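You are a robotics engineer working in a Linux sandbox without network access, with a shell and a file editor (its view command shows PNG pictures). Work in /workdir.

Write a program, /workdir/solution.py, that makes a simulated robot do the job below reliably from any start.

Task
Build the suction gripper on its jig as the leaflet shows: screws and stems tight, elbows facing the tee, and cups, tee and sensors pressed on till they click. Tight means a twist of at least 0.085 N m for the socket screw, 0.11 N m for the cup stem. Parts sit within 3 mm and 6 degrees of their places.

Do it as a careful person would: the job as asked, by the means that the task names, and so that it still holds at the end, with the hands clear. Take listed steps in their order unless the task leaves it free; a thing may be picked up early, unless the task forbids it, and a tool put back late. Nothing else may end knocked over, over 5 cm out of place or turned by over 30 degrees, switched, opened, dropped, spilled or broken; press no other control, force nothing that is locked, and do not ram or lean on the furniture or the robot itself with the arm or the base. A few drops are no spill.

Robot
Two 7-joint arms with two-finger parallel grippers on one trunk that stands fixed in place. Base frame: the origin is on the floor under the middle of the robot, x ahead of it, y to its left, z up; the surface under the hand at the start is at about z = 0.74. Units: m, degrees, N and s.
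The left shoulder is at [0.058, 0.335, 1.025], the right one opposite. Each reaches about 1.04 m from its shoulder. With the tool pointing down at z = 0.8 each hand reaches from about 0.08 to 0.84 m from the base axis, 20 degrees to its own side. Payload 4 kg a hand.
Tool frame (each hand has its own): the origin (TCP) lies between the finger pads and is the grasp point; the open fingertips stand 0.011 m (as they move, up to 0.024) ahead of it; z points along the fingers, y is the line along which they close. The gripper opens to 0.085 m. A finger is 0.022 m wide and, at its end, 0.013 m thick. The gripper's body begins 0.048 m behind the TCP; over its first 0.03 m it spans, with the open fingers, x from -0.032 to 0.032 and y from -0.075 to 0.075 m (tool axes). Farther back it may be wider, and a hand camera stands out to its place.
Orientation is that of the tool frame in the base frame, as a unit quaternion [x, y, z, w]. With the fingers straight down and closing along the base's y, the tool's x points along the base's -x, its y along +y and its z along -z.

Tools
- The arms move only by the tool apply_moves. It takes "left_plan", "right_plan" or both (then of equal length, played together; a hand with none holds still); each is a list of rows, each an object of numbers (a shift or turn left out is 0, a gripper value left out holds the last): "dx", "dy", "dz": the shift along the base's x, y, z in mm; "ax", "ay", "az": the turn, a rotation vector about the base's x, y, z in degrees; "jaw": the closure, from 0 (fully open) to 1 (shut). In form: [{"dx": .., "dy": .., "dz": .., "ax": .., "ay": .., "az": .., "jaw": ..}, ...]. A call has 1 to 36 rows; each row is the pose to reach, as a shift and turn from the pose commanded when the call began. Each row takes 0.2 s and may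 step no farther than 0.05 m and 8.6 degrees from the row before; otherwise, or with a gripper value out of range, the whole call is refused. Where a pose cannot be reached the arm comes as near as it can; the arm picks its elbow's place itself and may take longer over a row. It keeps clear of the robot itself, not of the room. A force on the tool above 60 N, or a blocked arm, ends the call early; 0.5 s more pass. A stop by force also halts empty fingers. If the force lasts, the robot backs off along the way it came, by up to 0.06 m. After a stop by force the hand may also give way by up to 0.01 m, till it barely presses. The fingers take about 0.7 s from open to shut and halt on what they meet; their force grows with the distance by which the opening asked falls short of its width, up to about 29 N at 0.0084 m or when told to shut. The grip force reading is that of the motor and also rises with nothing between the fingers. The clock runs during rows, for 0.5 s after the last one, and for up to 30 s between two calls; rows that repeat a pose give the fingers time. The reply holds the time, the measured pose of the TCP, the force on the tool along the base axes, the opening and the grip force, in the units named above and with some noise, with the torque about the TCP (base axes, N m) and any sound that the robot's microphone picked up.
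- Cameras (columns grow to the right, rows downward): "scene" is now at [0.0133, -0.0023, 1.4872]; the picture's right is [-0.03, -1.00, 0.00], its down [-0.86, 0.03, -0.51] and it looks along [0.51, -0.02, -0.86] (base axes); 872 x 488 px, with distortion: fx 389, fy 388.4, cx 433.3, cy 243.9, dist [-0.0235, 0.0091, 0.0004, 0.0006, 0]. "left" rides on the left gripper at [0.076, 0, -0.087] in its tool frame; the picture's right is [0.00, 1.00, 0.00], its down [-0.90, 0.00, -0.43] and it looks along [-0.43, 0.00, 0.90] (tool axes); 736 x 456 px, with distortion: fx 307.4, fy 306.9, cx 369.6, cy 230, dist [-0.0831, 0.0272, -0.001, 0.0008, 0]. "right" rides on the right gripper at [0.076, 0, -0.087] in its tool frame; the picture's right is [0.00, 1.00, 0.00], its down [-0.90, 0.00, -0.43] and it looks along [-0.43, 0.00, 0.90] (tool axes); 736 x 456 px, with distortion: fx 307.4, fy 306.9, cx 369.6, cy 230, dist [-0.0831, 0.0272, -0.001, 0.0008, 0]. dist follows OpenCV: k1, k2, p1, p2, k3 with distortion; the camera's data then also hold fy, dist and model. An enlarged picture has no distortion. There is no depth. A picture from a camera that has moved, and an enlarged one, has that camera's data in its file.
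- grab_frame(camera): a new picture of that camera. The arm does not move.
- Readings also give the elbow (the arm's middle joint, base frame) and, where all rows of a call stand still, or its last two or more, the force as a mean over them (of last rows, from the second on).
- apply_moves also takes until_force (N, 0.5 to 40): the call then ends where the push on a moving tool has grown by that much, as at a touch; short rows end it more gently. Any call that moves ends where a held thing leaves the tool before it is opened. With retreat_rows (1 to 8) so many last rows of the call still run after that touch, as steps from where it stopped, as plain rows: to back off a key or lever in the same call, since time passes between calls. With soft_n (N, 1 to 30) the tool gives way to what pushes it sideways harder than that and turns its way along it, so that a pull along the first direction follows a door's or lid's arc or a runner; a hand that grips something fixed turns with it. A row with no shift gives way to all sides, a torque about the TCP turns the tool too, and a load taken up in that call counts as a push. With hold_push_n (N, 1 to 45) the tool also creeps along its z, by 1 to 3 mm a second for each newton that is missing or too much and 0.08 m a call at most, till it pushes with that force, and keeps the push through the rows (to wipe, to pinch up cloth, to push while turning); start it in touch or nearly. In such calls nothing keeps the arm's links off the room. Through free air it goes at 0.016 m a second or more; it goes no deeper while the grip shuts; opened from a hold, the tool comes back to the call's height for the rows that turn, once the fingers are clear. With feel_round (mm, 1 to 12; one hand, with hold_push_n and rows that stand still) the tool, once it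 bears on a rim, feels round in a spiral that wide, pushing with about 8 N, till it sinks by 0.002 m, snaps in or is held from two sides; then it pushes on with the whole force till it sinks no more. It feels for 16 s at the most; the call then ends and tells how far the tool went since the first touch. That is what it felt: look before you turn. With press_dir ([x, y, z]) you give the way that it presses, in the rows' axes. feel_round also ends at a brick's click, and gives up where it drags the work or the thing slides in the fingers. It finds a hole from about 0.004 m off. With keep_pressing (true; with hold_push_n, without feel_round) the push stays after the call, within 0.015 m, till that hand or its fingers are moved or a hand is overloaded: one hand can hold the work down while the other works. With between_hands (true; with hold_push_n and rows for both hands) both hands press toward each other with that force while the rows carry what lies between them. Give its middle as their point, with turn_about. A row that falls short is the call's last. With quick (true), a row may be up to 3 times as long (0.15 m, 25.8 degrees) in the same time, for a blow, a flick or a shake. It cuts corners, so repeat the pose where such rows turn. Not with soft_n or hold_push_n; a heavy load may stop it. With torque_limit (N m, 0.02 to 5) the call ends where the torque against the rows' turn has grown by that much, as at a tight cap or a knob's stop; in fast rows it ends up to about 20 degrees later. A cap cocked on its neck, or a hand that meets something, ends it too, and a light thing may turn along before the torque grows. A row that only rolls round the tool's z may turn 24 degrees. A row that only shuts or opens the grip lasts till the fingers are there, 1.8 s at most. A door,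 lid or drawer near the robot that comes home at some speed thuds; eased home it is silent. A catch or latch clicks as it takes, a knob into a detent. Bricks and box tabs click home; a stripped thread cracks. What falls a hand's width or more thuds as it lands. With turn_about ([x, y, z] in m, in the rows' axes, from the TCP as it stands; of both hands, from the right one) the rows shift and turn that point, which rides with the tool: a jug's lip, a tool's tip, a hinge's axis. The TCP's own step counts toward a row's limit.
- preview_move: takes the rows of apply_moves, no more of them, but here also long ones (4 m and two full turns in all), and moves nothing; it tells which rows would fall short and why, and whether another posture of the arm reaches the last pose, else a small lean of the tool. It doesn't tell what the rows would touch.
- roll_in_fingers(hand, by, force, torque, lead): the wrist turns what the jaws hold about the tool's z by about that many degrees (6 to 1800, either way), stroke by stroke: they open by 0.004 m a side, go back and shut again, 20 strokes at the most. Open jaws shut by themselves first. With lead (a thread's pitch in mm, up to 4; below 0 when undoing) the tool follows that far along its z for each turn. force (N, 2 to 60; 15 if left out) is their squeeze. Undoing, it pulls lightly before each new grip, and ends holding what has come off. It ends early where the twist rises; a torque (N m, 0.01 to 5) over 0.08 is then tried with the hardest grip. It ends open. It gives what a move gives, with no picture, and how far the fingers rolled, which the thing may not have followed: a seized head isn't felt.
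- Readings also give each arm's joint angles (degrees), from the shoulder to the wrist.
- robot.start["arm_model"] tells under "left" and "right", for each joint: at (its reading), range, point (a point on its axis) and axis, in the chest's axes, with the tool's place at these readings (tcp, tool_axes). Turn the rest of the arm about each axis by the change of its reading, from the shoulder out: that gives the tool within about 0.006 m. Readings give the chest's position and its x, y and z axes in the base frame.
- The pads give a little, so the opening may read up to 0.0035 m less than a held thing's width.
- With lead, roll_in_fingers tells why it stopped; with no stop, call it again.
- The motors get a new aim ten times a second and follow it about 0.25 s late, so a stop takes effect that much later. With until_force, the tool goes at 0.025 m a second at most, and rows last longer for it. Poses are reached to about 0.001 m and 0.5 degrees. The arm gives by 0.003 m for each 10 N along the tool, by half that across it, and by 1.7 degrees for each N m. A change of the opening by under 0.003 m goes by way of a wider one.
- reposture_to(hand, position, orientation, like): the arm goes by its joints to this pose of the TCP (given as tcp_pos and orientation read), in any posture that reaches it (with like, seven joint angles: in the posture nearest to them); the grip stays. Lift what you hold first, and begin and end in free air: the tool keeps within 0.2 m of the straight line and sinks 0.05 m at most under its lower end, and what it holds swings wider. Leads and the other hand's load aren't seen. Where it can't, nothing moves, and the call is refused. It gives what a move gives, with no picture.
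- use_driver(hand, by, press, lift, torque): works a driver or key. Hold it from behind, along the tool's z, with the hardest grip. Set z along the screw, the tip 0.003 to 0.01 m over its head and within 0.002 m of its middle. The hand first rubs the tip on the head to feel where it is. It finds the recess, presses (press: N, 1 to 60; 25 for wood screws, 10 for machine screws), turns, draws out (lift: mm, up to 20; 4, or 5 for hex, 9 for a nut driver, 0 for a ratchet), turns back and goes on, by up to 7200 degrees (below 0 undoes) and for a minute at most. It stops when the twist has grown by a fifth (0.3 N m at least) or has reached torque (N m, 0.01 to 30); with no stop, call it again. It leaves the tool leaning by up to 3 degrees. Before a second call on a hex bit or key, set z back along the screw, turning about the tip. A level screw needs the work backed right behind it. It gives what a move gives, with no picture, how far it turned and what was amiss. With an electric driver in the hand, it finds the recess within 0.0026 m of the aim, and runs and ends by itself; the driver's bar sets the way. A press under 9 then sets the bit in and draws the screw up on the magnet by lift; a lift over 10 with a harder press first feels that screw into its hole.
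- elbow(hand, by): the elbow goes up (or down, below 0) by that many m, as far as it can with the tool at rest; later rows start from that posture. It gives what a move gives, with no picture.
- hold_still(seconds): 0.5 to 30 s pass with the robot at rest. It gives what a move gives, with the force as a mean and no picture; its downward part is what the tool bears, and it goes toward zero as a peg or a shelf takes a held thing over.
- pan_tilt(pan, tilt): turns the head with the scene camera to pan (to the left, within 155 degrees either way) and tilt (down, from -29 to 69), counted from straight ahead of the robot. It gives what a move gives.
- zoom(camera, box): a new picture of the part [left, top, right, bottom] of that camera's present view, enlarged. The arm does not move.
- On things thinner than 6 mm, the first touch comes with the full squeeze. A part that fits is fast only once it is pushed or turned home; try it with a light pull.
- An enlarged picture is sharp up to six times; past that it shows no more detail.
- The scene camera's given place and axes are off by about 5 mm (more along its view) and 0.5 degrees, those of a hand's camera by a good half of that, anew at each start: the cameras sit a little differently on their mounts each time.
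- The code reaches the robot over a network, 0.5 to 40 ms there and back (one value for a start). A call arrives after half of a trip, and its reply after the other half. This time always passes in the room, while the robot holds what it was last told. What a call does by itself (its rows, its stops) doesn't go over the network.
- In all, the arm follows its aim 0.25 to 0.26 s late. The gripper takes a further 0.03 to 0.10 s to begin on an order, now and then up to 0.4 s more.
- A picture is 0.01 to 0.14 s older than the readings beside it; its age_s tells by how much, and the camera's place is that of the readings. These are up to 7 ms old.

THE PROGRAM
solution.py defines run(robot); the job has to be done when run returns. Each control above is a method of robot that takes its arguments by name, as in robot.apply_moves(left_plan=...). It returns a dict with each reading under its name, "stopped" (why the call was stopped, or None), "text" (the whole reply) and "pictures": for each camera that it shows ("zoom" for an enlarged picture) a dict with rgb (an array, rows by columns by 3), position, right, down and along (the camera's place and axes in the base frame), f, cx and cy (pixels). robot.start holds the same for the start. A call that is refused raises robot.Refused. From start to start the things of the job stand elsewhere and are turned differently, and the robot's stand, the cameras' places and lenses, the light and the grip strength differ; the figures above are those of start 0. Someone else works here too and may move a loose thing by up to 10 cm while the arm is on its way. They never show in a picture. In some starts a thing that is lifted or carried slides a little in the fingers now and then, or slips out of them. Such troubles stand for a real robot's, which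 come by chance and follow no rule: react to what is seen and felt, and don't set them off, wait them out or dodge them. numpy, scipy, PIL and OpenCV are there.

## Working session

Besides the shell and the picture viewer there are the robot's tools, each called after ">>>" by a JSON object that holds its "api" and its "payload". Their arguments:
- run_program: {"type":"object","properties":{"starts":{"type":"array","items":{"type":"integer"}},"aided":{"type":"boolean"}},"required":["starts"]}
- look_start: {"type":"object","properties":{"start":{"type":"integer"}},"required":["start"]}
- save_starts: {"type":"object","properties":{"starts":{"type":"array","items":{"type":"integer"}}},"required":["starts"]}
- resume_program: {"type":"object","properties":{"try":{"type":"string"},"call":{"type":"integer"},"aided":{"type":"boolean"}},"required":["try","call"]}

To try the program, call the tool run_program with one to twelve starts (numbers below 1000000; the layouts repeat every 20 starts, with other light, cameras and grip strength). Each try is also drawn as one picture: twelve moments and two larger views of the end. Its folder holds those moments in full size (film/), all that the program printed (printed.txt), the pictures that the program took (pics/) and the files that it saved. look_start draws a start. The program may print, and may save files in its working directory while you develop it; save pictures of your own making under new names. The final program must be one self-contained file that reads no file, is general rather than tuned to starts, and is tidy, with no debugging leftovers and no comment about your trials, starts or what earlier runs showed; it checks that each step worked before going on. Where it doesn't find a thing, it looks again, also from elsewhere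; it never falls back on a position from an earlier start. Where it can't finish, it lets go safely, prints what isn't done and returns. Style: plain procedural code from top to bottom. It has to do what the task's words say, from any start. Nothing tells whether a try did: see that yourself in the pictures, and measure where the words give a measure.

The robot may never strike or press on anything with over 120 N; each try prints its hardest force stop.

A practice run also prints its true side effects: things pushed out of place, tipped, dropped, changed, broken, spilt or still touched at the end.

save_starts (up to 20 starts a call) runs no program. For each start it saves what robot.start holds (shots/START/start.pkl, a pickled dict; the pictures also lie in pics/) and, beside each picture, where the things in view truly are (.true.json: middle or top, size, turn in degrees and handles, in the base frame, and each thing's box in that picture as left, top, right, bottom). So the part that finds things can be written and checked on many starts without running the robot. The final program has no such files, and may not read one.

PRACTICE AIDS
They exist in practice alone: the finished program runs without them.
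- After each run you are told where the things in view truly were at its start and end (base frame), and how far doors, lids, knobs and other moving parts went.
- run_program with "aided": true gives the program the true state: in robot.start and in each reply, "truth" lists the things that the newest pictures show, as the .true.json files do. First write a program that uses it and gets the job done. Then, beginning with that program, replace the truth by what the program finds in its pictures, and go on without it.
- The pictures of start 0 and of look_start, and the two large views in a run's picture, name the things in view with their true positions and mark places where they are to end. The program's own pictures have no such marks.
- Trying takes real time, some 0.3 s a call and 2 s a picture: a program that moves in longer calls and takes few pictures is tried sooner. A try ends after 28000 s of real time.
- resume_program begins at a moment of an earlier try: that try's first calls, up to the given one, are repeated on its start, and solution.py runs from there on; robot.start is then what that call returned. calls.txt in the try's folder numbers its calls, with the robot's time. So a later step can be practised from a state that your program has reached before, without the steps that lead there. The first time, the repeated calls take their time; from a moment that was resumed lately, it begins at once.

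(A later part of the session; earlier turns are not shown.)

```bash
cd /workdir && cat src/e_survey.py src/f_grips.py
```

```text
# ---------------------------------------------------------------- finding the things

def overview():
    """Enlarged pictures of the whole work area from the head, with both arms out of the way."""
    for hand in HANDS:
        park(hand)
    return [photo("scene", point, 330) for point in STATE["views"]]


def work_area(step):
    ticks = np.meshgrid(np.arange(-215, 300, step), np.arange(-440, 480, step), [0.0])
    return np.array(ticks).reshape(3, -1).T + STATE["views"][1]


def size_of(kind):
    return norm(np.ptp(SHAPES[kind]["corners"], axis=0))


def search_step(kind):
    return 4.0 if size_of(kind) > 75 else 2.5


def centred(kind, frame):
    """The part's shape about its middle, and the pose of that middle."""
    centre = pose(*middle(SHAPES[kind]))
    return placed(SHAPES[kind], inv(centre)), frame @ centre


def fitted_part(pictures, kind, frame, slack, screen, reach=2.0):
    shape, guess = centred(kind, frame)
    seen, share = fitted(pictures, shape, guess, slack, screen, reach)
    return seen @ inv(guess) @ frame, share


def pixels_from(marks):
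    return cv2.distanceTransform((~marks).astype(np.uint8), cv2.DIST_L2, 3)


def near_marks(picture, marks, places, reach):
    """Tells for each place whether the picture has a marked pixel within reach of it."""
    columns, rows = np.clip(project(picture, places + (0, 0, 5)), 0, np.array(marks.shape[::-1]) - 1).astype(int).T
    return pixels_from(marks)[rows, columns] < reach * pixels_per_mm(picture, places.mean(0))


def changes(picture, before):
    now, then = (cv2.GaussianBlur(tones(item), (0, 0), 1.0) for item in (picture, before))
    change = norm(now * np.median(then / now, axis=(0, 1)) - then, axis=2)
    return change > max(0.8, 4 * np.median(change))


def unexplained(picture, point):
    """The picture with its edge field blanked along the edges of the things that are known."""
    marks = np.zeros(picture["rgb"].shape[:2], bool)
    for body in BODIES.values():
        pixels = project(picture, outline(body, np.eye(4), picture["camera"][:3, 3], most=1200)[:, :3])
        marks[tuple(pixels[within(picture, pixels, 0)].astype(int).T[::-1])] = True
    far = pixels_from(marks) > 2.2 * pixels_per_mm(picture, point)
    return dict(picture, field=edge_field(picture) * far[..., None])


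def peaks(picture, kind, guesses, shifts, step, count):
    """The best few fits of the part among these guesses and shifts, each with its merit."""
    shape, screen = SHAPES[kind], hiding(picture, shifts.mean(0), radius=400)
    scores, choices = searched(unexplained(picture, shifts.mean(0)), shape, guesses, shifts, step, screen)
    for _ in range(count):
        best = scores.argmax()
        frame = nudged(guesses[choices[best]], shifts[best])
        shown = in_sight(carried(frame, shape["corners"]), picture["camera"][:3, 3], screen["planes"])
        if scores[best] > 0.15 and shown.mean() > 0.4:
            near = hiding(picture, frame[:3, 3])
            frame, share = fitted_part([picture], kind, frame, (6, 6, 0, 0, 0, 8), near, 1.5 * step)
            yield scores[best] * share, frame
        scores[(norm(shifts - shifts[best], axis=1) < 8 * step) & (abs(shifts[:, 2] - shifts[best, 2]) < 3)] = 0


def sightings(kind, pictures, points, step, least, fallen=True, before=None):
    """Up to three poses of such a part near these points with at least that merit, the likeliest first."""
    guesses = ways_to_rest(kind, np.degrees(2.6 * step / size_of(kind)), fallen)
    places = free_places(kind, points, fallen)
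    colours = [colour for colour in SHAPES[kind]["skin"][:, 6] if colour != PLAIN]
    nearest = np.argmin([norm(project(picture, places) / picture["rgb"].shape[1::-1] - 0.5, axis=1)
                         for picture in pictures], axis=0)
    found = []
    for i, picture in enumerate(pictures):
        shifts = places[(nearest == i) & within(picture, project(picture, places))]
        if len(shifts) and colours:
            marks = colour_map(picture, colours[0]) > 0.3
            shifts = shifts[near_marks(picture, marks, shifts, 45 if kind in PINS else 12)]
        if len(shifts) and before:
            shifts = shifts[near_marks(picture, changes(picture, before[i]), shifts, 6)]
        if len(shifts):
            found += [item for item in peaks(picture, kind, guesses, shifts, step, 10) if item[0] > least]
    return sorted(found, key=lambda item: -item[0])[:3]


def find_fixture(name, picture, centre, yaws, radius, step):
    guesses = [pose(*centre[:2], TABLE, yaw) for yaw in yaws]
    frame, _ = best_match(picture, SHAPES[name], guesses, grid(radius, step), step)
    frame, share = fitted([picture], SHAPES[name], frame, (2 * step, 2 * step, 0, 0, 0, 4), reach=step)
    put(name, frame)
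    return share > 0.3


def measure_fixture(name, hand):
    """Looks at the jig or the tray from close by."""
    frame = THINGS[name]
    travel(hand, downward(*frame[:2, 3] + (15, 0), TRAVEL - 30, 0), WIDE)
    picture = photo(hand, frame[:3, 3], 300)
    screen = hiding(picture, frame[:3, 3], [name])
    frame, _ = best_match(picture, SHAPES[name], [nudged(frame, turn=(0, 0, a)) for a in (-2, 0, 2)], grid(30, 2), 2, screen)
    frame, share = fitted([picture], SHAPES[name], frame, (3, 3, 0, 0, 0, 2), screen)
    put(name, frame)
    return share > 0.4


def find_loose_parts(pictures):
    for name in LOOSE:
        step = search_step(kind_of(name))
        for _, frame in sightings(kind_of(name), pictures, work_area(step), step, 0.2, fallen=False)[:1]:
            put(name, frame)
            if name == "bar":
                put("rest", at_height(frame, TABLE))


def survey():
    """Sets up the cameras and finds all things. Tells whether the jig and the tray were found."""
    for hand in HANDS:
        park(hand)
        set_opening(hand, WIDE)
        calibrate(hand)
    MOUNTS["scene"] = np.eye(4)
    wide, near = photo("scene"), photo("scene", (450, 0, TABLE), 620)
    if not find_fixture("jig", near, (450, 0), range(60, 121, 5), 260, 6):
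        return False
    if not find_fixture("tray", near, THINGS["jig"][:2, 3] + (40, 230), range(-44, 45, 4), 150, 6):
        return False
    STATE["views"] = [THINGS["jig"][:3, 3] + (55, y, 0) for y in (-270, 0, 270)]
    pictures = overview()
    rough = THINGS["jig"][:3, 3] + THINGS["tray"][:3, 3]
    if not (measure_fixture("tray", "left") and measure_fixture("jig", "left")):
        return False

    centre = pose(*(THINGS["jig"][:3, 3] + THINGS["tray"][:3, 3]) / 2)
    known = placed(joined(BODIES["jig"], BODIES["tray"]), inv(centre))
    seen, _ = fitted([near, *pictures], known, pose(*rough / 2), (10, 10, 8, 0.5, 0.5, 0.7), reach=6)
    MOUNTS["scene"] = centre @ inv(seen)
    for picture in (wide, *pictures):
        picture["camera"] = MOUNTS["scene"] @ picture["camera"]
    STATE["overview"] = pictures

    note_assembly(THINGS["jig"])
    find_fixture("leaflet", wide, THINGS["jig"][:2, 3] + (270, 0), range(-30, 31, 3), 220, 8)
    put("neighbour", pose(*THINGS["jig"][:3, 3]))
    for name, slot in TRAY_SLOTS.items():
        put(name, THINGS["tray"] @ pose(*slot))
    find_loose_parts(pictures)
    return True


def matched(picture, kind, frame, radius, turns, screen):
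    """Finds the part within that radius and those turns of a pose. Gives its pose, and how well it fits from 0 to 2."""
    shape, guess = centred(kind, frame)
    guesses = [nudged(guess, turn=(0, 0, angle)) for angle in turns]
    seen, score = best_match(picture, shape, guesses, grid(radius, 1), 1, screen)
    seen, share = fitted([picture], shape, seen, (2, 2, 0, 0, 0, 8), screen, 1.5)
    return seen @ inv(guess) @ frame, score + min(share, 2 * score)


def look(hand, name):
    """Measures a part from close by, near where it was thought to be. Tells whether it is there, unless hidden."""
    kind, centre = kind_of(name), BODIES[name]["centre"]
    picture = photo(hand, centre, min(size_of(kind) + 50, 190))
    screen = hiding(picture, centre, [name])
    if in_sight(BODIES[name]["corners"], picture["camera"][:3, 3], screen["planes"]).mean() < 0.25:
        return True
    span = 0 if kind in ROUND and lean(THINGS[name]) < 10 else 30 if kind == "stem" else 12
    turns = np.linspace(-span, span, 1 + 2 * int(span * size_of(kind) / 250))
    frame, fit = matched(picture, kind, THINGS[name], 14, turns, screen)
    if fit > 0.75:
        put(name, frame)
    return fit > 0.75


def viewpoints(point):
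    """Pairs of a hand and a pose from which its camera sees the place, from one side after another."""
    hand = "left" if point[1] > THINGS["jig"][1, 3] - 60 else "right"
    for yaw in (0, 90, 180, 45, 135, -90, -135):
        goal = downward(*point[:2], TRAVEL - 25, yaw * SIDE[hand]) @ pose(x=55)
        eye = carried(goal, MOUNTS[hand][:3, 3])
        if (posture(hand, goal) is not None and clearance(gripper(WIDE), goal) > 10
                and in_sight(np.array([point]), eye, others(point, 150)["planes"])[0]):
            yield hand, goal


def examine(name, point, radius=20):
    """Looks at a place from two sides, and notes the part's pose if it lies there.

    A loose part that was thought to be in the same place must have been pushed off, and is forgotten.
    """
    kind, pictures, found = kind_of(name), [], []
    for hand, goal in itertools.islice(viewpoints(point), 2):
        travel(hand, goal, WIDE)
        pictures.append(photo(hand, point, size_of(kind) + 2 * radius + 20))
    step, screen = search_step(kind) / 2, others(point, 150)
    lighter = [other for other in LOOSE if other in THINGS and other not in BUILT and size_of(kind) > 75]
    for picture in pictures:
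        for _, guess in sightings(kind, [picture], point + grid(radius, step), step, 0.12):
            free, _ = fitted_part(pictures, kind, guess, (4, 4, 2, 8, 8, 10), screen, 3 * step)
            for frame, handicap in ((guess, 0), (free, 0.15)):
                fit = np.mean([matched(view, kind, frame, 3, [0], screen)[1] for view in pictures])
                if fit > 0.85 and clearance(SHAPES[kind], frame, ["tray", *lighter]) > -2.5:
                    found.append((fit - handicap, frame))
    if found:
        put(name, max(found, key=lambda item: item[0])[1])
        for other in lighter:
            if distance(SHAPES[kind], THINGS[name], BODIES[other]) < -2:
                forget(other)
    return bool(found)


def sightings_from_hand(kind, point, least):
    for hand, goal in itertools.islice(viewpoints(point), 1):
        travel(hand, goal, WIDE)
        step = search_step(kind)
        yield from sightings(kind, [photo(hand, point, 280)], point + grid(140, step), step, least)


def leads(kind, last):
    """Sightings of a part that has gone: near where it was last, from the head, and then from the hands all over."""
    yield from sightings_from_hand(kind, last, 0.28)
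    pictures, step = overview(), search_step(kind)
    for before, least in ((STATE["overview"], 0.1), (None, 0.2)):
        yield from sightings(kind, pictures, work_area(step), step, least, before=before)
    for point in (last + (45, 0, 0), last - (45, 0, 0)):
        yield from sightings_from_hand(kind, point, 0.12)
    for point in sorted(work_area(150) + (60, 60, 20), key=lambda point: norm(point - last)):
        yield from sightings_from_hand(kind, point, 0.2)


def search(name):
    """Looks for a part that is not where it was. Tells whether it was found."""
    kind, tried = kind_of(name), []
    for _, frame in leads(kind, LAST_SEEN.get(name, THINGS["jig"][:3, 3])):
        point = carried(frame, middle(SHAPES[kind]))
        if all(norm(point - other) > 10 for other in tried):
            if examine(name, point):
                return True
            tried.append(point)
    return False


# ---------------------------------------------------------------- choosing a grip

# use: what is to be done with the part once it is lifted; spare: how much wider the fingers are on their way to it.
Grip = collections.namedtuple("Grip", "use hand pose width spare")
AMPLE = 4.5


def room(shape, frame, without=()):
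    """How much room the shape has at this pose, leaving aside a surface just under it."""
    if clearance(shape, frame, without, 1.0) < 0.3:
        return 0.0
    return clearance(shape, nudged(frame, (0, 0, 4)), without, AMPLE)


def roomiest(options, measure):
    """From pairs of a cost and an option: the cheapest option with ample room, or else the roomiest, or None."""
    best, most = None, 0.5
    for _, option in sorted(options, key=lambda pair: pair[0]):
        space = measure(option)
        if space > most + 0.3:
            best, most = option, space
        if most > AMPLE - 0.4:
            break
    return best


def wrist_cost(hand, angles, threading):
    """Favours the middle of the wrist's range, or for starting a thread the end from which it has a long turn."""
    return 0.3 * abs(SIDE[hand] * angles[6] - (-120 if threading else 20))


def placing(hand, name, held, width):
    """The best way for the part to sit in this hand at its seat, as its turn about its own axis; None without one."""
    kind, options = kind_of(name), []
    seat = seat_of(name, THREADS[kind].length if kind in THREADS else 0)
    for turn in range(0, 360, PARTS[kind].period):
        goal = seat @ pose(yaw=turn) @ inv(held)
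        angles = posture(hand, goal, 20)
        if angles is not None:
            crosswise = 0 if kind in THREADS else 40 * abs(goal[:3, 1] @ seat[:3, 0])
            options.append((wrist_cost(hand, angles, kind in THREADS) + crosswise, turn))
    return roomiest(options, lambda turn: room(gripper(round(width) + 8), seat @ pose(yaw=turn) @ inv(held), [name]))


def hold_at(name, ends):
    """For fingertips at this pose: the tool's pose and the part's width between the pads; None if they get no hold."""
    x, y, z = carried(inv(ends), BODIES[name]["edges"][:, :3]).T
    touched, firm = y[(abs(x) < 11) & (z < 0)], y[(abs(x) < 9.5) & (z < -1.2)]
    if len(firm) and np.ptp(touched) - np.ptp(firm) < 0.25 and 5 < np.ptp(touched) < 68:
        return ends @ pose(0, (touched.max() + touched.min()) / 2, -tip(np.ptp(touched))), np.ptp(touched)
    return None


def holds_from_top(name):
    """The holds with which the part can be built in, each with its cost."""
    part = PARTS[kind_of(name)]
    for closing in range(0, 360, part.closings):
        for aside in (0,) if kind_of(name) in THREADS else (0, -5, 5):
            ends = THINGS[name] @ pose(z=part.grip, yaw=closing, pitch=180) @ pose(x=aside)
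            yield 15 * abs(aside), hold_at(name, ends)


def holds_from_above(name, point, directions, tilts, asides, shortfalls):
    """Holds round a point of the part that reach as deep as its support allows, or less, each with its cost."""
    floor = BODIES[name]["corners"][:, 2].min() + 1.0
    for across in directions:
        ahead = unit(across * across[2] - (0, 0, 1))
        level = np.vstack([np.c_[np.cross(across, ahead), across, ahead, point], (0, 0, 0, 1)])
        for tilt, aside, short in itertools.product(tilts, asides, shortfalls):
            ends = level @ pose(pitch=tilt) @ pose(x=aside)
            bite = min((ends[2, 3] - 11 * abs(ends[2, 0]) - 18 * abs(ends[2, 1]) - floor) / -ends[2, 2], 7.0) - short
            cost = 0.4 * abs(tilt) + 3 * min(abs(aside), 12) + 100 * abs(across[2]) + 4 * (7 - bite)
            yield cost, hold_at(name, ends @ pose(z=bite))


def closing_directions(name):
    """The directions across the part, as far as they are nearly level, and the same made level."""
    step = 30 if kind_of(name) in ROUND else 90
    found = {}
    for across in (*((THINGS[name] @ pose(yaw=closing))[:3, 1] for closing in range(0, 360, step)),
                   THINGS[name][:3, 2], -THINGS[name][:3, 2]):
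        for direction in (unit(across * (1, 1, 0)), across)[:int(abs(across[2]) < 0.8) + int(abs(across[2]) < 0.45)]:
            if all(angle_between(direction, other) > 9 for other in found.values()):
                found[len(found)] = direction
    return list(found.values())


def holds_for_hand_over(name):
    """Holds across the foot of a lying pin, which leave its top free for the other hand."""
    point = carried(THINGS[name], (0, 0, PARTS[kind_of(name)].grip - 15))
    across = unit(np.cross(THINGS[name][:3, 2], (0, 0, 1)))
    return holds_from_above(name, point, (across, -across), [0], [0], [0])


LAYING = np.array([pose(pitch=180 + pitch) @ pose(roll=roll) for pitch in range(-50, 51, 5) for roll in (0, -25, 25)])


def laying(kind, held, width):
    """How to lean the tool so that a pin is put down flat, or another part upright; and a cost for what is wanting."""
    ups = LAYING[:, 2, :3].T
    wanting = abs(np.degrees(np.arccos(np.clip(held[:3, 2] @ ups, -1, 1))) - 90 * (kind in PINS))
    fall = (carried(held, SHAPES[kind]["corners"]) @ ups).min(0) - (gripper(round(width))["corners"] @ ups).min(0)
    costs = 2 * np.maximum(wanting, 15) + 0.1 * wanting + 5 * np.maximum(fall, 0) + 10 * (1 + ups[2]) + 30 * abs(ups[1])
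    return LAYING[costs.argmin()], costs.min()


def holds_to_set_down(name):
    kind = kind_of(name)
    asides = (0, -45, 45, -85, 85) if kind == "bar" else (0, -4, 4, -8, 8)
    for cost, hold in holds_from_above(name, BODIES[name]["centre"], closing_directions(name), range(-60, 61, 15),
                                       asides, (0, 2, 4)):
        if hold:
            endwise = 50 * abs(hold[0][:3, 1] @ THINGS[name][:3, 2])
            yield cost + endwise + laying(kind, inv(hold[0]) @ THINGS[name], hold[1])[1], hold


def room_for(name, grip):
    """How much room the hand has for this grip, on its way there and, if it builds the part in, at the seat."""
    hand_open, space = gripper(round(grip.width + grip.spare)), AMPLE
    way = [grip.pose @ pose(z=-back) for back in (0, 35, 70)]
    for frame in (*way, nudged(way[-1], (0, 0, 50))):
        space = min(space, room(hand_open, frame, [name]))
        if not space:
            return 0.0
    if grip.use == "build in" and placing(grip.hand, name, inv(grip.pose) @ THINGS[name], grip.width) is None:
        return 0.0
    if posture(grip.hand, way[-1]) is None or posture(grip.hand, aloft(grip.hand, way[-1])) is None:
        return 0.0
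    return min(space, room(gripper(round(grip.width)), grip.pose, [name]))


def failed_twice(frame, tried):
    return sum(norm((grip.pose - frame)[:3, 3]) < 25 and norm(turn_between(grip.pose, frame)) < 20 for grip in tried) > 1


def choose_grip(name, tried):
    """The best grip on the part as it lies, or None. Grips like two of those tried before are left out."""
    kind, tilt = kind_of(name), lean(THINGS[name])
    uses = [("build in", holds_from_top)] * int(tilt < 40)
    uses += [("hand over", holds_for_hand_over)] * int(kind in PINS and abs(tilt - 90) < 13)
    for use, holds in (*uses, ("set down", holds_to_set_down)):
        options = []
        for (cost, hold), hand in itertools.product(holds(name), HANDS):
            angles = posture(hand, hold[0], 15) if hold and not failed_twice(hold[0], tried) else None
            if angles is not None:
                cost += wrist_cost(hand, angles, use == "build in" and kind in THREADS)
                cost += 0.5 * max(SIDE[hand] * (THINGS["jig"][1, 3] - 40 - hold[0][1, 3]), 0)
                options += [(cost + extra, Grip(use, hand, *hold, spare)) for spare, extra in ((14, 0), (7, 60))]
        grip = roomiest(options, lambda grip: room_for(name, grip))
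        if grip:
            return grip
    return None
```

```bash
cd /workdir && cat src/g_handling.py src/h_building.py src/z_run.py
```

```text
# ---------------------------------------------------------------- picking up and carrying

# The part in the fingers: its name, the hand, its pose in the tool's frame and its width between the pads.
LOAD = {}


def holding():
    hand = LOAD["hand"]
    return opening(hand) > max(LOAD["width"] - 4, 2.5) and reading(hand, "gripper_force") > 8


def load_pose():
    return tool(LOAD["hand"]) @ LOAD["pose"]


def load_shape():
    return joined(gripper(round(LOAD["width"])), placed(SHAPES[kind_of(LOAD["name"])], LOAD["pose"]))


def load_screen(picture):
    """What hides the scene from the camera of the hand that holds the part."""
    return placed(joined(fingers(picture["opening"]), placed(SHAPES[kind_of(LOAD["name"])], LOAD["pose"])), picture["tool"])


def close_on(hand, width):
    """Shuts the fingers, and tells whether they met something of that width."""
    return max(width - 4, 2.5) < set_opening(hand, 0) < width + 3


def withdraw(hand, width, back=None):
    """Opens the fingers and draws the tool back along its own axis."""
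    set_opening(hand, min(width, WIDE))
    glide(hand, AIMS[hand][0] @ pose(z=-(back or (70 if lean(tool(hand)) < 170 else 35))))


def pick(name, grip):
    """Looks at the part and grips it. Tells whether it is between the fingers."""
    hand, before = grip.hand, THINGS[name]
    far, near = grip.pose @ pose(z=-70), grip.pose @ pose(z=-35)
    if not travel(hand, far, grip.width + grip.spare):
        return False
    glide(hand, near)
    if not look(hand, name):
        forget(name)
        glide(hand, far)
        return False
    goal = THINGS[name] @ inv(before) @ grip.pose
    if norm(goal[:3, 3] - grip.pose[:3, 3]) > 6 or norm(turn_between(grip.pose, goal)) > 10:
        glide(hand, far)
        return False
    glide(hand, goal @ pose(z=-30))
    goal = goal if grip.use == "build in" else nudged(goal, (0, 0, -1))
    glide(hand, goal, step=5, until_force=6)
    if not (arrived(hand, goal) and close_on(hand, grip.width)):
        forget(name)
        withdraw(hand, grip.width + grip.spare)
        return False
    held = inv(goal) @ THINGS[name]
    held = nudged(held, ((inv(tool(hand)) @ THINGS[name])[:3, 3] - held[:3, 3]) * (1, 0, 1))
    LOAD.update(name=name, hand=hand, pose=held, prior=held, width=grip.width)
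    forget(name)
    return True


def lift(hand):
    """Takes the gripped part gently off its support."""
    start = AIMS[hand][0]
    way = (0, 0, 14) if lean(start) > 170 else 60 * unit(np.array([0, 0, 0.2]) - start[:3, 2])
    glide(hand, nudged(start, way), step=4, until_force=15)


def clear_height(shape, frame):
    """The lowest height, from the pose's own upward, at which the shape passes over all things."""
    z = frame[2, 3] + max(TABLE + 24 - carried(frame, shape["corners"])[:, 2].min(), 0)
    while z < TRAVEL + 40:
        space = clearance(shape, at_height(frame, z), enough=8)
        if space >= 8:
            break
        z += max(8 - space, 5)
    return z


def carry(goal):
    """Takes the held part to a pose of the tool, over the things on the way. Tells whether it got there."""
    hand, shape = LOAD["hand"], load_shape()
    for _ in range(3):
        angles = posture(hand, goal)
        if angles is None or not holding():
            return False
        start = AIMS[hand][0]
        spin = SIDE[hand] * (reading(hand, "joint angles") - angles)[[4, 6]].sum()
        way = [start] + route(start, goal, 20, spin)
        heights = [clear_height(shape, at_height(frame, min(start[2, 3], goal[2, 3]))) for frame in way]
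        heights = ndimage.maximum_filter1d(heights, 3, mode="nearest")
        heights = [max(heights - 25 * abs(np.arange(len(way)) - i)) for i in range(len(way))]
        way = [at_height(frame, z) for frame, z in zip(way, heights)]
        way[-1] = at_height(goal, max(heights[-1], goal[2, 3]))
        follow(hand, route(start, way[0], 20) + way[:-1] + route(way[-2], way[-1]) + route(way[-1], goal, 20))
        if arrived(hand, goal):
            return holding()
    return False


def contact():
    """Where the pads touch the held part, in the tool's frame, and how long that contact is along the fingers."""
    points = carried(LOAD["prior"], SHAPES[kind_of(LOAD["name"])]["edges"][:, :3])
    points = points[points[:, 2] < tip(LOAD["width"])]
    depths = points[abs(points[:, 1]) > abs(points[:, 1]).max() - 0.3, 2]
    return pose(z=depths.mean()), np.ptp(depths)


def measure_load(picture):
    """Finds from its hand's picture how the part sits in the fingers, where it may have tipped, slid or swung."""
    pads, length = contact()
    to_load, least = inv(pads) @ LOAD["prior"], 0.0
    shape = placed(SHAPES[kind_of(LOAD["name"])], to_load)
    view, screen = dict(picture, camera=MOUNTS[LOAD["hand"]]), fingers(picture["opening"])
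    shifts = np.array([(x, 0, z) for x in np.arange(-3.2, 3.3, 0.8) for z in np.arange(-4.8, 16, 0.8)])
    unlikely = 0.01 * shifts[:, 0] ** 2 + np.minimum(0.02 * shifts[:, 2] ** 2, 0.1)
    tips, tipping = ((-4, 0, 4), 7) if length < 2 else ([0], 1)
    for swings in ([0], range(-30, 31, 3)):
        guesses = [nudged(pads, turn=(a, b, 0)) for a in tips for b in swings]
        scores, choices = searched(view, shape, guesses, shifts, 0.8, screen)
        best = np.argmax(scores - unlikely)
        guess = nudged(guesses[choices[best]], shifts[best])
        prior = guess if least or abs(shifts[best, 2]) > 2.5 else pads
        seen, share = fitted([view], shape, guess, (1.4, 0.25, 0.45, tipping, 1.2, 3), screen, 1.5, prior)
        if share >= least:
            LOAD.update(pose=seen @ to_load, prior=prior @ to_load)
        if share > 0.55:
            return
        least = share + 0.2


def set_down():
    """Puts the held part on a free place of the mat, upright if it can, or flat if it is a pin."""
    name, hand, shape = LOAD["name"], LOAD["hand"], load_shape()
    kind, options = kind_of(name), []
    leaning, _ = laying(kind, LOAD["pose"], LOAD["width"])
    reach = size_of(kind) / 2 + 35
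    for x, y, turn in itertools.product(range(-50, 131, 45), range(-300, 301, 50), (0, 45, -45, 90, -90, 180)):
        goal = pose(*THINGS["jig"][:2, 3] + (x, y), 0, tool_yaw(tool(hand)) + turn) @ leaning
        goal = nudged(goal, (0, 0, TABLE + 1 - carried(goal, shape["corners"])[:, 2].min()))
        options.append((norm(goal[:3, 3] - tool(hand)[:3, 3]) + abs(turn), goal))
    spot = turned((reach, 1), (reach, 30), step=4)
    goal = roomiest(options, lambda goal: posture(hand, goal, 20) is not None
                    and room(spot, pose(*(goal @ LOAD["pose"])[:2, 3], TABLE)) > 4
                    and min(room(shape, goal), room(shape, goal @ pose(z=-70))))
    if goal is not None and carry(nudged(goal, (0, 0, 10))):
        glide(hand, nudged(goal, (0, 0, -1.5)), step=1.5, until_force=3)
    point = carried(load_pose(), middle(SHAPES[kind]))
    withdraw(hand, LOAD["width"] + 16)
    return examine(name, np.array([*point[:2], TABLE + 8]), 30)


def meeting(name):
    """Poses at which the pin can pass to the other hand: the giver's, and the taker's in the pin's frame."""
    giver, part, options = LOAD["hand"], PARTS[kind_of(name)], []
    shape = load_shape()
    for x, y, z in itertools.product((40, 100, -10), (-190, -240, -140), range(90, 200, 20)):
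        pin = pose(*THINGS["jig"][:3, 3] + (x, y, z), roll=45 * SIDE[giver])
        give = min((pin @ pose(yaw=spin) @ inv(LOAD["pose"]) for spin in range(0, 360, 5)), key=lambda frame: frame[2, 2])
        for closing in range(0, 360, max(part.closings, 90)):
            options.append((z + 0.1 * abs(x - 40) + 0.1 * abs(y + 190), (give, closing)))

    def taking(closing):
        across = carried(inv(LOAD["pose"]), [(0, 0, 0), (0, 1, 0)])
        closing += 0 if name == "tee" else heading(across[1] - across[0])
        return pose(z=part.grip, yaw=closing, pitch=180) @ pose(z=-tip(top_width(name)))

    def space(option):
        give, take = option[0], option[0] @ LOAD["pose"] @ taking(option[1])
        if posture(giver, give, 15) is None or posture(OTHER[giver], take, 15) is None:
            return 0.0
        return min(clearance(shape, give), clearance(gripper(30), take), clearance(gripper(30), take @ pose(z=-60))) - 7.5

    best = roomiest(options, space)
    return best and (best[0], taking(best[1]))


def top_width(name):
    edges = SHAPES[kind_of(name)]["edges"]
    return np.ptp(edges[edges[:, 2] > PARTS[kind_of(name)].grip, 1])


def hand_over():
    """Passes a pin that is held across its foot to the other hand, which takes it by its top."""
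    name, giver, taker = LOAD["name"], LOAD["hand"], OTHER[LOAD["hand"]]
    plan, width = meeting(name), top_width(name)
    if not plan or not carry(plan[0]):
        return False
    goal = load_pose() @ plan[1]
    swing(taker, aloft(taker, goal @ pose(z=-120)))
    glide(taker, goal @ pose(z=-120), goal @ pose(z=-35), width=width + 14)
    if holding():
        glide(taker, goal, step=4, until_force=6)
    if not (holding() and arrived(taker, goal) and close_on(taker, width)):
        withdraw(taker, width + 14, 120)
        park(taker)
        return False
    withdraw(giver, LOAD["width"] + 12, 120)
    park(giver)
    LOAD.update(hand=taker, pose=inv(plan[1]), prior=inv(plan[1]), width=width)
    return True


# ---------------------------------------------------------------- building in

def landmarks(point):
    """The assembly as a shape with only those edges near the point that have no play: no fittings, no hexagons."""
    edges = np.vstack([BODIES[name]["edges"] for name in BUILT if kind_of(name) in ("block", "dowel", "bar", "stem")])
    x, y, z = (edges[:, :3] - (*point[:2], TABLE + PARTS["stem"].seat)).T
    return dict(joined(*(BODIES[name] for name in BUILT)), skin=NOTHING["skin"],
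                edges=edges[(np.hypot(x, y) < 75) & (abs(z - 14.5) > 6.5)])


def sight_assembly(picture, name, screen):
    """Finds in a hand's picture what the part goes on. Notes the assembly's pose, and tells whether it was seen."""
    base, on_jig = STATE["assembly"], name in ("block", "bar")
    shape = BODIES["jig"] if on_jig else landmarks(seat_of(name)[:3, 3])
    screen = joined(screen, *(BODIES[other] for other in (BUILT if on_jig else ["jig"])))
    shape, turns = placed(shape, inv(base)), [0] if on_jig else np.arange(-4.5, 4.6, 0.5)
    guess, _ = best_match(picture, shape, [nudged(base, turn=(0, 0, a)) for a in turns], grid(3, 0.75), 1, screen)
    seen, share = fitted([picture], shape, guess, (1.6, 1.6, 0.5, 0.1, 0.1, 3), screen, 1.5, base)
    if share > 0.35 and on_jig:
        put("jig", seen @ inv(base) @ THINGS["jig"])
        note_assembly(seen @ pose(yaw=-turn_between(base, seen)[2]))
    elif share > 0.35:
        note_assembly(seen)
    return share > 0.35


def view_of(hand, name):
    """A picture of the part's place on the assembly."""
    part = PARTS[kind_of(name)]
    return photo(hand, seat_of(name, part.entry - part.seat)[:3, 3], 210 if name in ("block", "bar") else 130)


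def push_down(depth, force):
    hand = LOAD["hand"]
    glide(hand, nudged(AIMS[hand][0], (0, 0, -depth)), step=1.2, until_force=force)


def is_fast(hand):
    """Tries the held part with a light pull."""
    start = AIMS[hand][0]
    for _ in range(7):
        play(hand, [row((0, 0, 0.9))] * 3)
        if reading(hand, "mean force")[2] < -1.8:
            glide(hand, start)
            return True
    return False


def press_till_click(hand):
    most = 0.7 * float(reading(hand, "gripper_force"))
    for force in np.linspace(8, most, 5):
        if STATE["clicked"] or not holding():
            break
        play(hand, [row()] * 5, hold_push_n=force)
    return STATE["clicked"] or (holding() and is_fast(hand))


def about(hand, point):
    return ((point - AIMS[hand][0][:3, 3]) / 1000).tolist()


def start_thread(hand):
    """Gives the held part its first turn under a light push, and tells whether the thread has caught."""
    start = AIMS[hand][0]
    angle = np.clip((160 - SIDE[hand] * reading(hand, "joint angles")[6]) / 0.9, 60, 295)
    play(hand, [row(turn=(0, 0, -angle * part)) for part in np.linspace(0, 1, 37)[1:]],
         hold_push_n=4, turn_about=about(hand, load_pose()[:3, 3]))
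    if holding() and is_fast(hand):
        return True
    follow(hand, route(AIMS[hand][0], nudged(start, (0, 0, 14)), spin=-turn_between(start, AIMS[hand][0])[2] % 360))
    return False


def tool_over(name, turn, height):
    """The tool's pose with the held part that high over its entry.

    The end of the bar dips when a sensor is pressed into it, so a sensor leans outward by as much.
    """
    part = PARTS[kind_of(name)]
    dip = 2.5 * np.sign(STEPS[name][0]) * (kind_of(name) == "sensor")
    return seat_of(name, part.entry - part.seat + height) @ pose(pitch=dip) @ pose(yaw=turn) @ inv(LOAD["pose"])


def insert():
    """Brings the held part to its seat and puts it in: home, clicked, or with its thread caught."""
    name, hand = LOAD["name"], LOAD["hand"]
    kind = kind_of(name)
    part = PARTS[kind]
    depth = part.entry - part.seat
    turn = placing(hand, name, LOAD["pose"], LOAD["width"])
    if turn is None or not carry(tool_over(name, turn, 9)):
        return False
    STATE["clicked"] = False
    for attempt in range(7):
        if not holding():
            return False
        picture = view_of(hand, name)
        measure_load(picture)
        sight_assembly(picture, name, load_screen(picture))
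        if lean(LOAD["pose"]) < 150:
            return False
        entry = seat_of(name, depth)
        glide(hand, tool_over(name, turn, 3))
        push_down(depth + 5, 4 if kind == "cup" else 5)
        sunk = entry[2, 3] - load_pose()[2, 3]
        if sunk < -1.5:
            for key in ("pose", "prior"):
                LOAD[key] = nudged(LOAD[key], (0, 0, -sunk))
        elif sunk < part.inside and attempt >= 2 and holding():
            play(hand, [row()] * 3, hold_push_n=6 if kind == "cup" else 9, feel_round=3)
        elif 3 < sunk < depth - 1.5 and kind not in THREADS and holding():
            push_down(depth + 2 - sunk, 8)
        if STATE["clicked"] or not holding():
            return STATE["clicked"]
        if entry[2, 3] - load_pose()[2, 3] >= part.inside:
            if start_thread(hand) if kind in THREADS else press_till_click(hand) if kind in CLICKING else True:
                return True
        start = AIMS[hand][0]
        glide(hand, nudged(start, (0, 0, entry[2, 3] + 9 - load_pose()[2, 3])), step=4)
        glide(hand, tool_over(name, turn, 9))
    return False


def rolling(angle):
    """Rows that roll a tool that points down, counter-clockwise as seen from above."""
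    count = int(abs(angle) / 24) + 1
    return [row(turn=(0, 0, angle * part)) for part in np.arange(1, count + 1) / count]


def run_down(hand, name):
    """Turns a part down its thread in long strokes, with a grip so light that it slips at the end.

    At a screw the fingertips keep just over the dowels, and so lose its head shortly before it is home.
    """
    kind, width = kind_of(name), top_width(name)
    height = TABLE + (94.2 if kind == "screw" else PARTS[kind].entry + PARTS[kind].grip - 3)
    set_opening(hand, width + 8)
    glide(hand, downward(*seat_of(name)[:2, 3], height + tip(width), tool_yaw(tool(hand))))
    for _ in range(THREADS[kind].strokes):
        back = rolling(np.clip(SIDE[hand] * reading(hand, "joint angles")[6] + 150, 10, 320))
        play(hand, back + [dict(back[-1], jaw=jaw(width - 6))])
        stroke = rolling(-300)
        if opening(hand) < width - 3 or play(hand, stroke + [dict(stroke[-1], jaw=jaw(width + 8))])["stopped"]:
            break
    set_opening(hand, width + 8)
    glide(hand, nudged(AIMS[hand][0], (0, 0, 4)))
    play(hand, rolling(SIDE[hand] * reading(hand, "joint angles")[6]))


def twist(hand, axis):
    """The twist in N m with which the gripped part resists being tightened."""
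    lever = np.array(about(hand, axis))
    return (reading(hand, "ft_torque") - np.cross(lever, reading(hand, "wrist_force")))[2]


def surely_over(twists, least):
    """Tells whether the last few noisy readings show a twist over the least one."""
    return any(np.mean(twists[-count:]) > least + 0.065 / np.sqrt(count) for count in range(1, len(twists) + 1))


def tighten(hand, name):
    """Tightens a screw by its head or a stem by its hexagon, and tells whether the twist was reached.

    The screw is held off the middle of the pads and turned in short strokes, as the dowels stand beside it.
    """
    kind, seat = kind_of(name), seat_of(name)
    width, spare, height, aside, sweep, pace = (9, 7, 14.8, 7, 52, 5) if kind == "screw" else (18, 10, 14.5, 0, 100, 3)
    facing = wrapped(heading(seat[:3, 0]) - tool_yaw(tool(hand)), 180) + tool_yaw(tool(hand))
    level = downward(*seat[:2, 3], seat[2, 3] + height + tip(width), facing)
    level = level @ pose(x=aside * np.sign(level[:3, 0] @ (seat[:3, 3] - STATE["assembly"][:3, 3])))
    centre = pose(*seat[:3, 3])
    set_opening(hand, width + spare)
    glide(hand, at_height(centre @ pose(yaw=sweep / 2) @ inv(centre) @ level, tool(hand)[2, 3]))
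    for stroke in range(40):
        left = sweep - 7 * (stroke % 3)
        glide(hand, centre @ pose(yaw=left - sweep / 2) @ inv(centre) @ level, step=6)
        if not close_on(hand, width):
            break
        reply = play(hand, [row(turn=(0, 0, -angle)) for angle in np.linspace(0, left, left // pace + 1)[1:]],
                     turn_about=about(hand, seat[:3, 3]), torque_limit=THREADS[kind].tight)
        twists = []
        while reply["stopped"] and turn_between(level, tool(hand))[2] > -sweep / 2 and len(twists) < 50:
            play(hand, [row(turn=(0, 0, -2.5))], turn_about=about(hand, seat[:3, 3]))
            twists.append(twist(hand, seat[:3, 3]))
            if surely_over(twists, THREADS[kind].tight + 0.012):
                return True
        set_opening(hand, width + spare)
    return False


def seen_on_assembly(picture, name):
    """The part's pose at or over its seat, as a hand's picture shows it; None if it does not."""
    kind = kind_of(name)
    own = placed(fingers(picture["opening"]), picture["tool"])
    if not sight_assembly(picture, name, joined(own, placed(SHAPES[kind], seat_of(name)))):
        return None
    seat = seat_of(name)
    screen = hiding(picture, seat[:3, 3], [name])
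    lifts = np.outer(np.arange(-1, PARTS[kind].entry - PARTS[kind].seat + 2), (0, 0, 1))
    span = 0 if kind in ROUND else 30 if kind in ("stem", "elbow") else 6
    turns = np.linspace(-span, span, 1 + 2 * int(span * size_of(kind) / 200))
    frame, score = best_match(picture, SHAPES[kind], [nudged(seat, turn=(0, 0, a)) for a in turns], lifts, 1, screen)
    leeway = 2 if name in ("block", "bar") else 0.4
    frame, share = fitted([picture], SHAPES[kind], frame, (leeway, leeway, 1, 0.5, 0.5, 4), screen, 1.5 + leeway)
    return frame if score + min(share, 2 * score) > 0.68 else None


def is_home(name, frame):
    return frame is not None and frame[2, 3] < seat_of(name)[2, 3] + 2.5


def inspect(hand, name, views):
    """The part's pose at or over its seat, or None. Looks from so many other sides too till it is seen home."""
    frame = seen_on_assembly(view_of(hand, name), name)
    top = seat_of(name, SHAPES[kind_of(name)]["corners"][:, 2].max() + 2)[:3, 3]
    for hand, goal in itertools.islice(viewpoints(top), views):
        if is_home(name, frame):
            break
        travel(hand, goal, WIDE)
        seen = seen_on_assembly(view_of(hand, name), name)
        frame = frame if seen is None else seen
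    return frame


def let_go():
    withdraw(LOAD["hand"], 28 if kind_of(LOAD["name"]) == "stem" else LOAD["width"] + 9)


def screw_home(hand, name):
    """Turns in a part whose thread has caught, and tells whether it stays in its seat."""
    run_down(hand, name)
    for _ in range(2):
        if tighten(hand, name):
            return True
        let_go()
        if seen_on_assembly(view_of(hand, name), name) is None:
            return False
    FLAWS.append(f"{name} could not be shown to be tight")
    return True


def fetch_and_insert(name, grip):
    """Does with a gripped part what the grip was chosen for. Tells whether it went into its seat."""
    in_seat = grip.use == "build in" and norm((load_pose() - seat_of(name))[:2, 3]) < 3
    if in_seat and kind_of(name) in FASTENED and is_fast(grip.hand):
        return True
    lift(grip.hand)
    return (grip.use == "build in" or (grip.use == "hand over" and hand_over())) and insert()


def build_in(name):
    """Fetches a part from wherever it is and builds it in. Tells whether it sits in its place."""
    kind = kind_of(name)
    last = BODIES[name]["centre"] if name in THINGS else THINGS["jig"][:3, 3]
    for _ in range(16):
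        if name not in THINGS and not (search(name, last) or search(name, last)):
            return False
        last, grip = BODIES[name]["centre"], choose_grip(name)
        if grip is None:
            forget(name)
        if grip is None or not pick(name, grip):
            continue
        done = fetch_and_insert(name, grip)
        hand, last = LOAD["hand"], np.array([*load_pose()[:2, 3], TABLE + 20])
        if not done and holding():
            set_down()
        elif done or norm((last - seat_of(name)[:3, 3])[:2]) < 25:
            done = done and (kind not in THREADS or screw_home(hand, name))
            let_go()
            frame = seat_of(name) if done and kind in FASTENED else inspect(hand, name, 3 if done else 1)
            if done if kind in FASTENED else is_home(name, frame):
                BUILT.append(name)
                note_assembly(frame if name in ("block", "bar") else STATE["assembly"])
                return True
            if frame is not None:
                put(name, frame)
    return False


# ---------------------------------------------------------------- the last touches

def pinch(place, width):
    """Shuts the fingers lightly across a thing, which swings it into line. The place is that of the fingertips."""
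    goals = [(hand, place @ pose(yaw=yaw, pitch=180) @ pose(z=-tip(width))) for hand in HANDS for yaw in (0, 180)]
    for hand, goal in sorted(goals, key=lambda pair: -SIDE[pair[0]] * place[1, 3]):
        if posture(hand, goal) is not None and travel(hand, goal @ pose(z=-60), width + 18):
            glide(hand, goal, step=5, until_force=6)
            if arrived(hand, goal):
                set_opening(hand, width - 3)
            withdraw(hand, width + 18, 60)
            return


def askew(name):
    """By how much a part is turned from its place, or for the bar from the jig; None if it is not seen there."""
    for hand, goal in itertools.islice(viewpoints(seat_of(name, 45)[:3, 3]), 4):
        travel(hand, goal, WIDE)
        frame = seen_on_assembly(view_of(hand, name), name)
        if is_home(name, frame):
            wanted = THINGS["jig"] if name == "bar" else seat_of(name)
            return wrapped(heading(frame[:3, 0]) - heading(wanted[:3, 0]), PARTS[kind_of(name)].period)
    return None


def line_up(name, allowed):
    """Turns the bar square to the jig, which leaves it some play, or an elbow to face the tee."""
    turn = askew(name)
    for _ in range(4):
        if turn is None or abs(turn) < allowed:
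            break
        if name == "bar":
            pinch(THINGS["jig"] @ pose(84, 0, PARTS["bar"].seat + 2), 44)
        else:
            pinch(seat_of(name) @ pose(26, 0, 4), 12)
        turn = askew(name)
    if turn is None or abs(turn) > 1.7 * allowed:
        FLAWS.append(f"{name} could not be shown to be in line")


def build():
    if survey() and all(build_in(name) for name in STEPS):
        for name, allowed in (("elbow 1", 3), ("elbow 2", 3), ("bar", 0.7)):
            line_up(name, allowed)


def run(robot):
    STATE["robot"] = robot
    act("hold_still", seconds=0.5)
    for hand in HANDS:
        note_aim(hand)
    try:
        build()
    except robot.Refused as refusal:
        FLAWS.append(f"a move was refused ({refusal})")
    if LOAD and holding():
        set_down()
    for hand in HANDS:
        park(hand)
    undone = FLAWS + [f"{name} is not built in" for name in STEPS if name not in BUILT]
    print("Not done: " + "; ".join(undone) if undone else "The gripper is built.")
```

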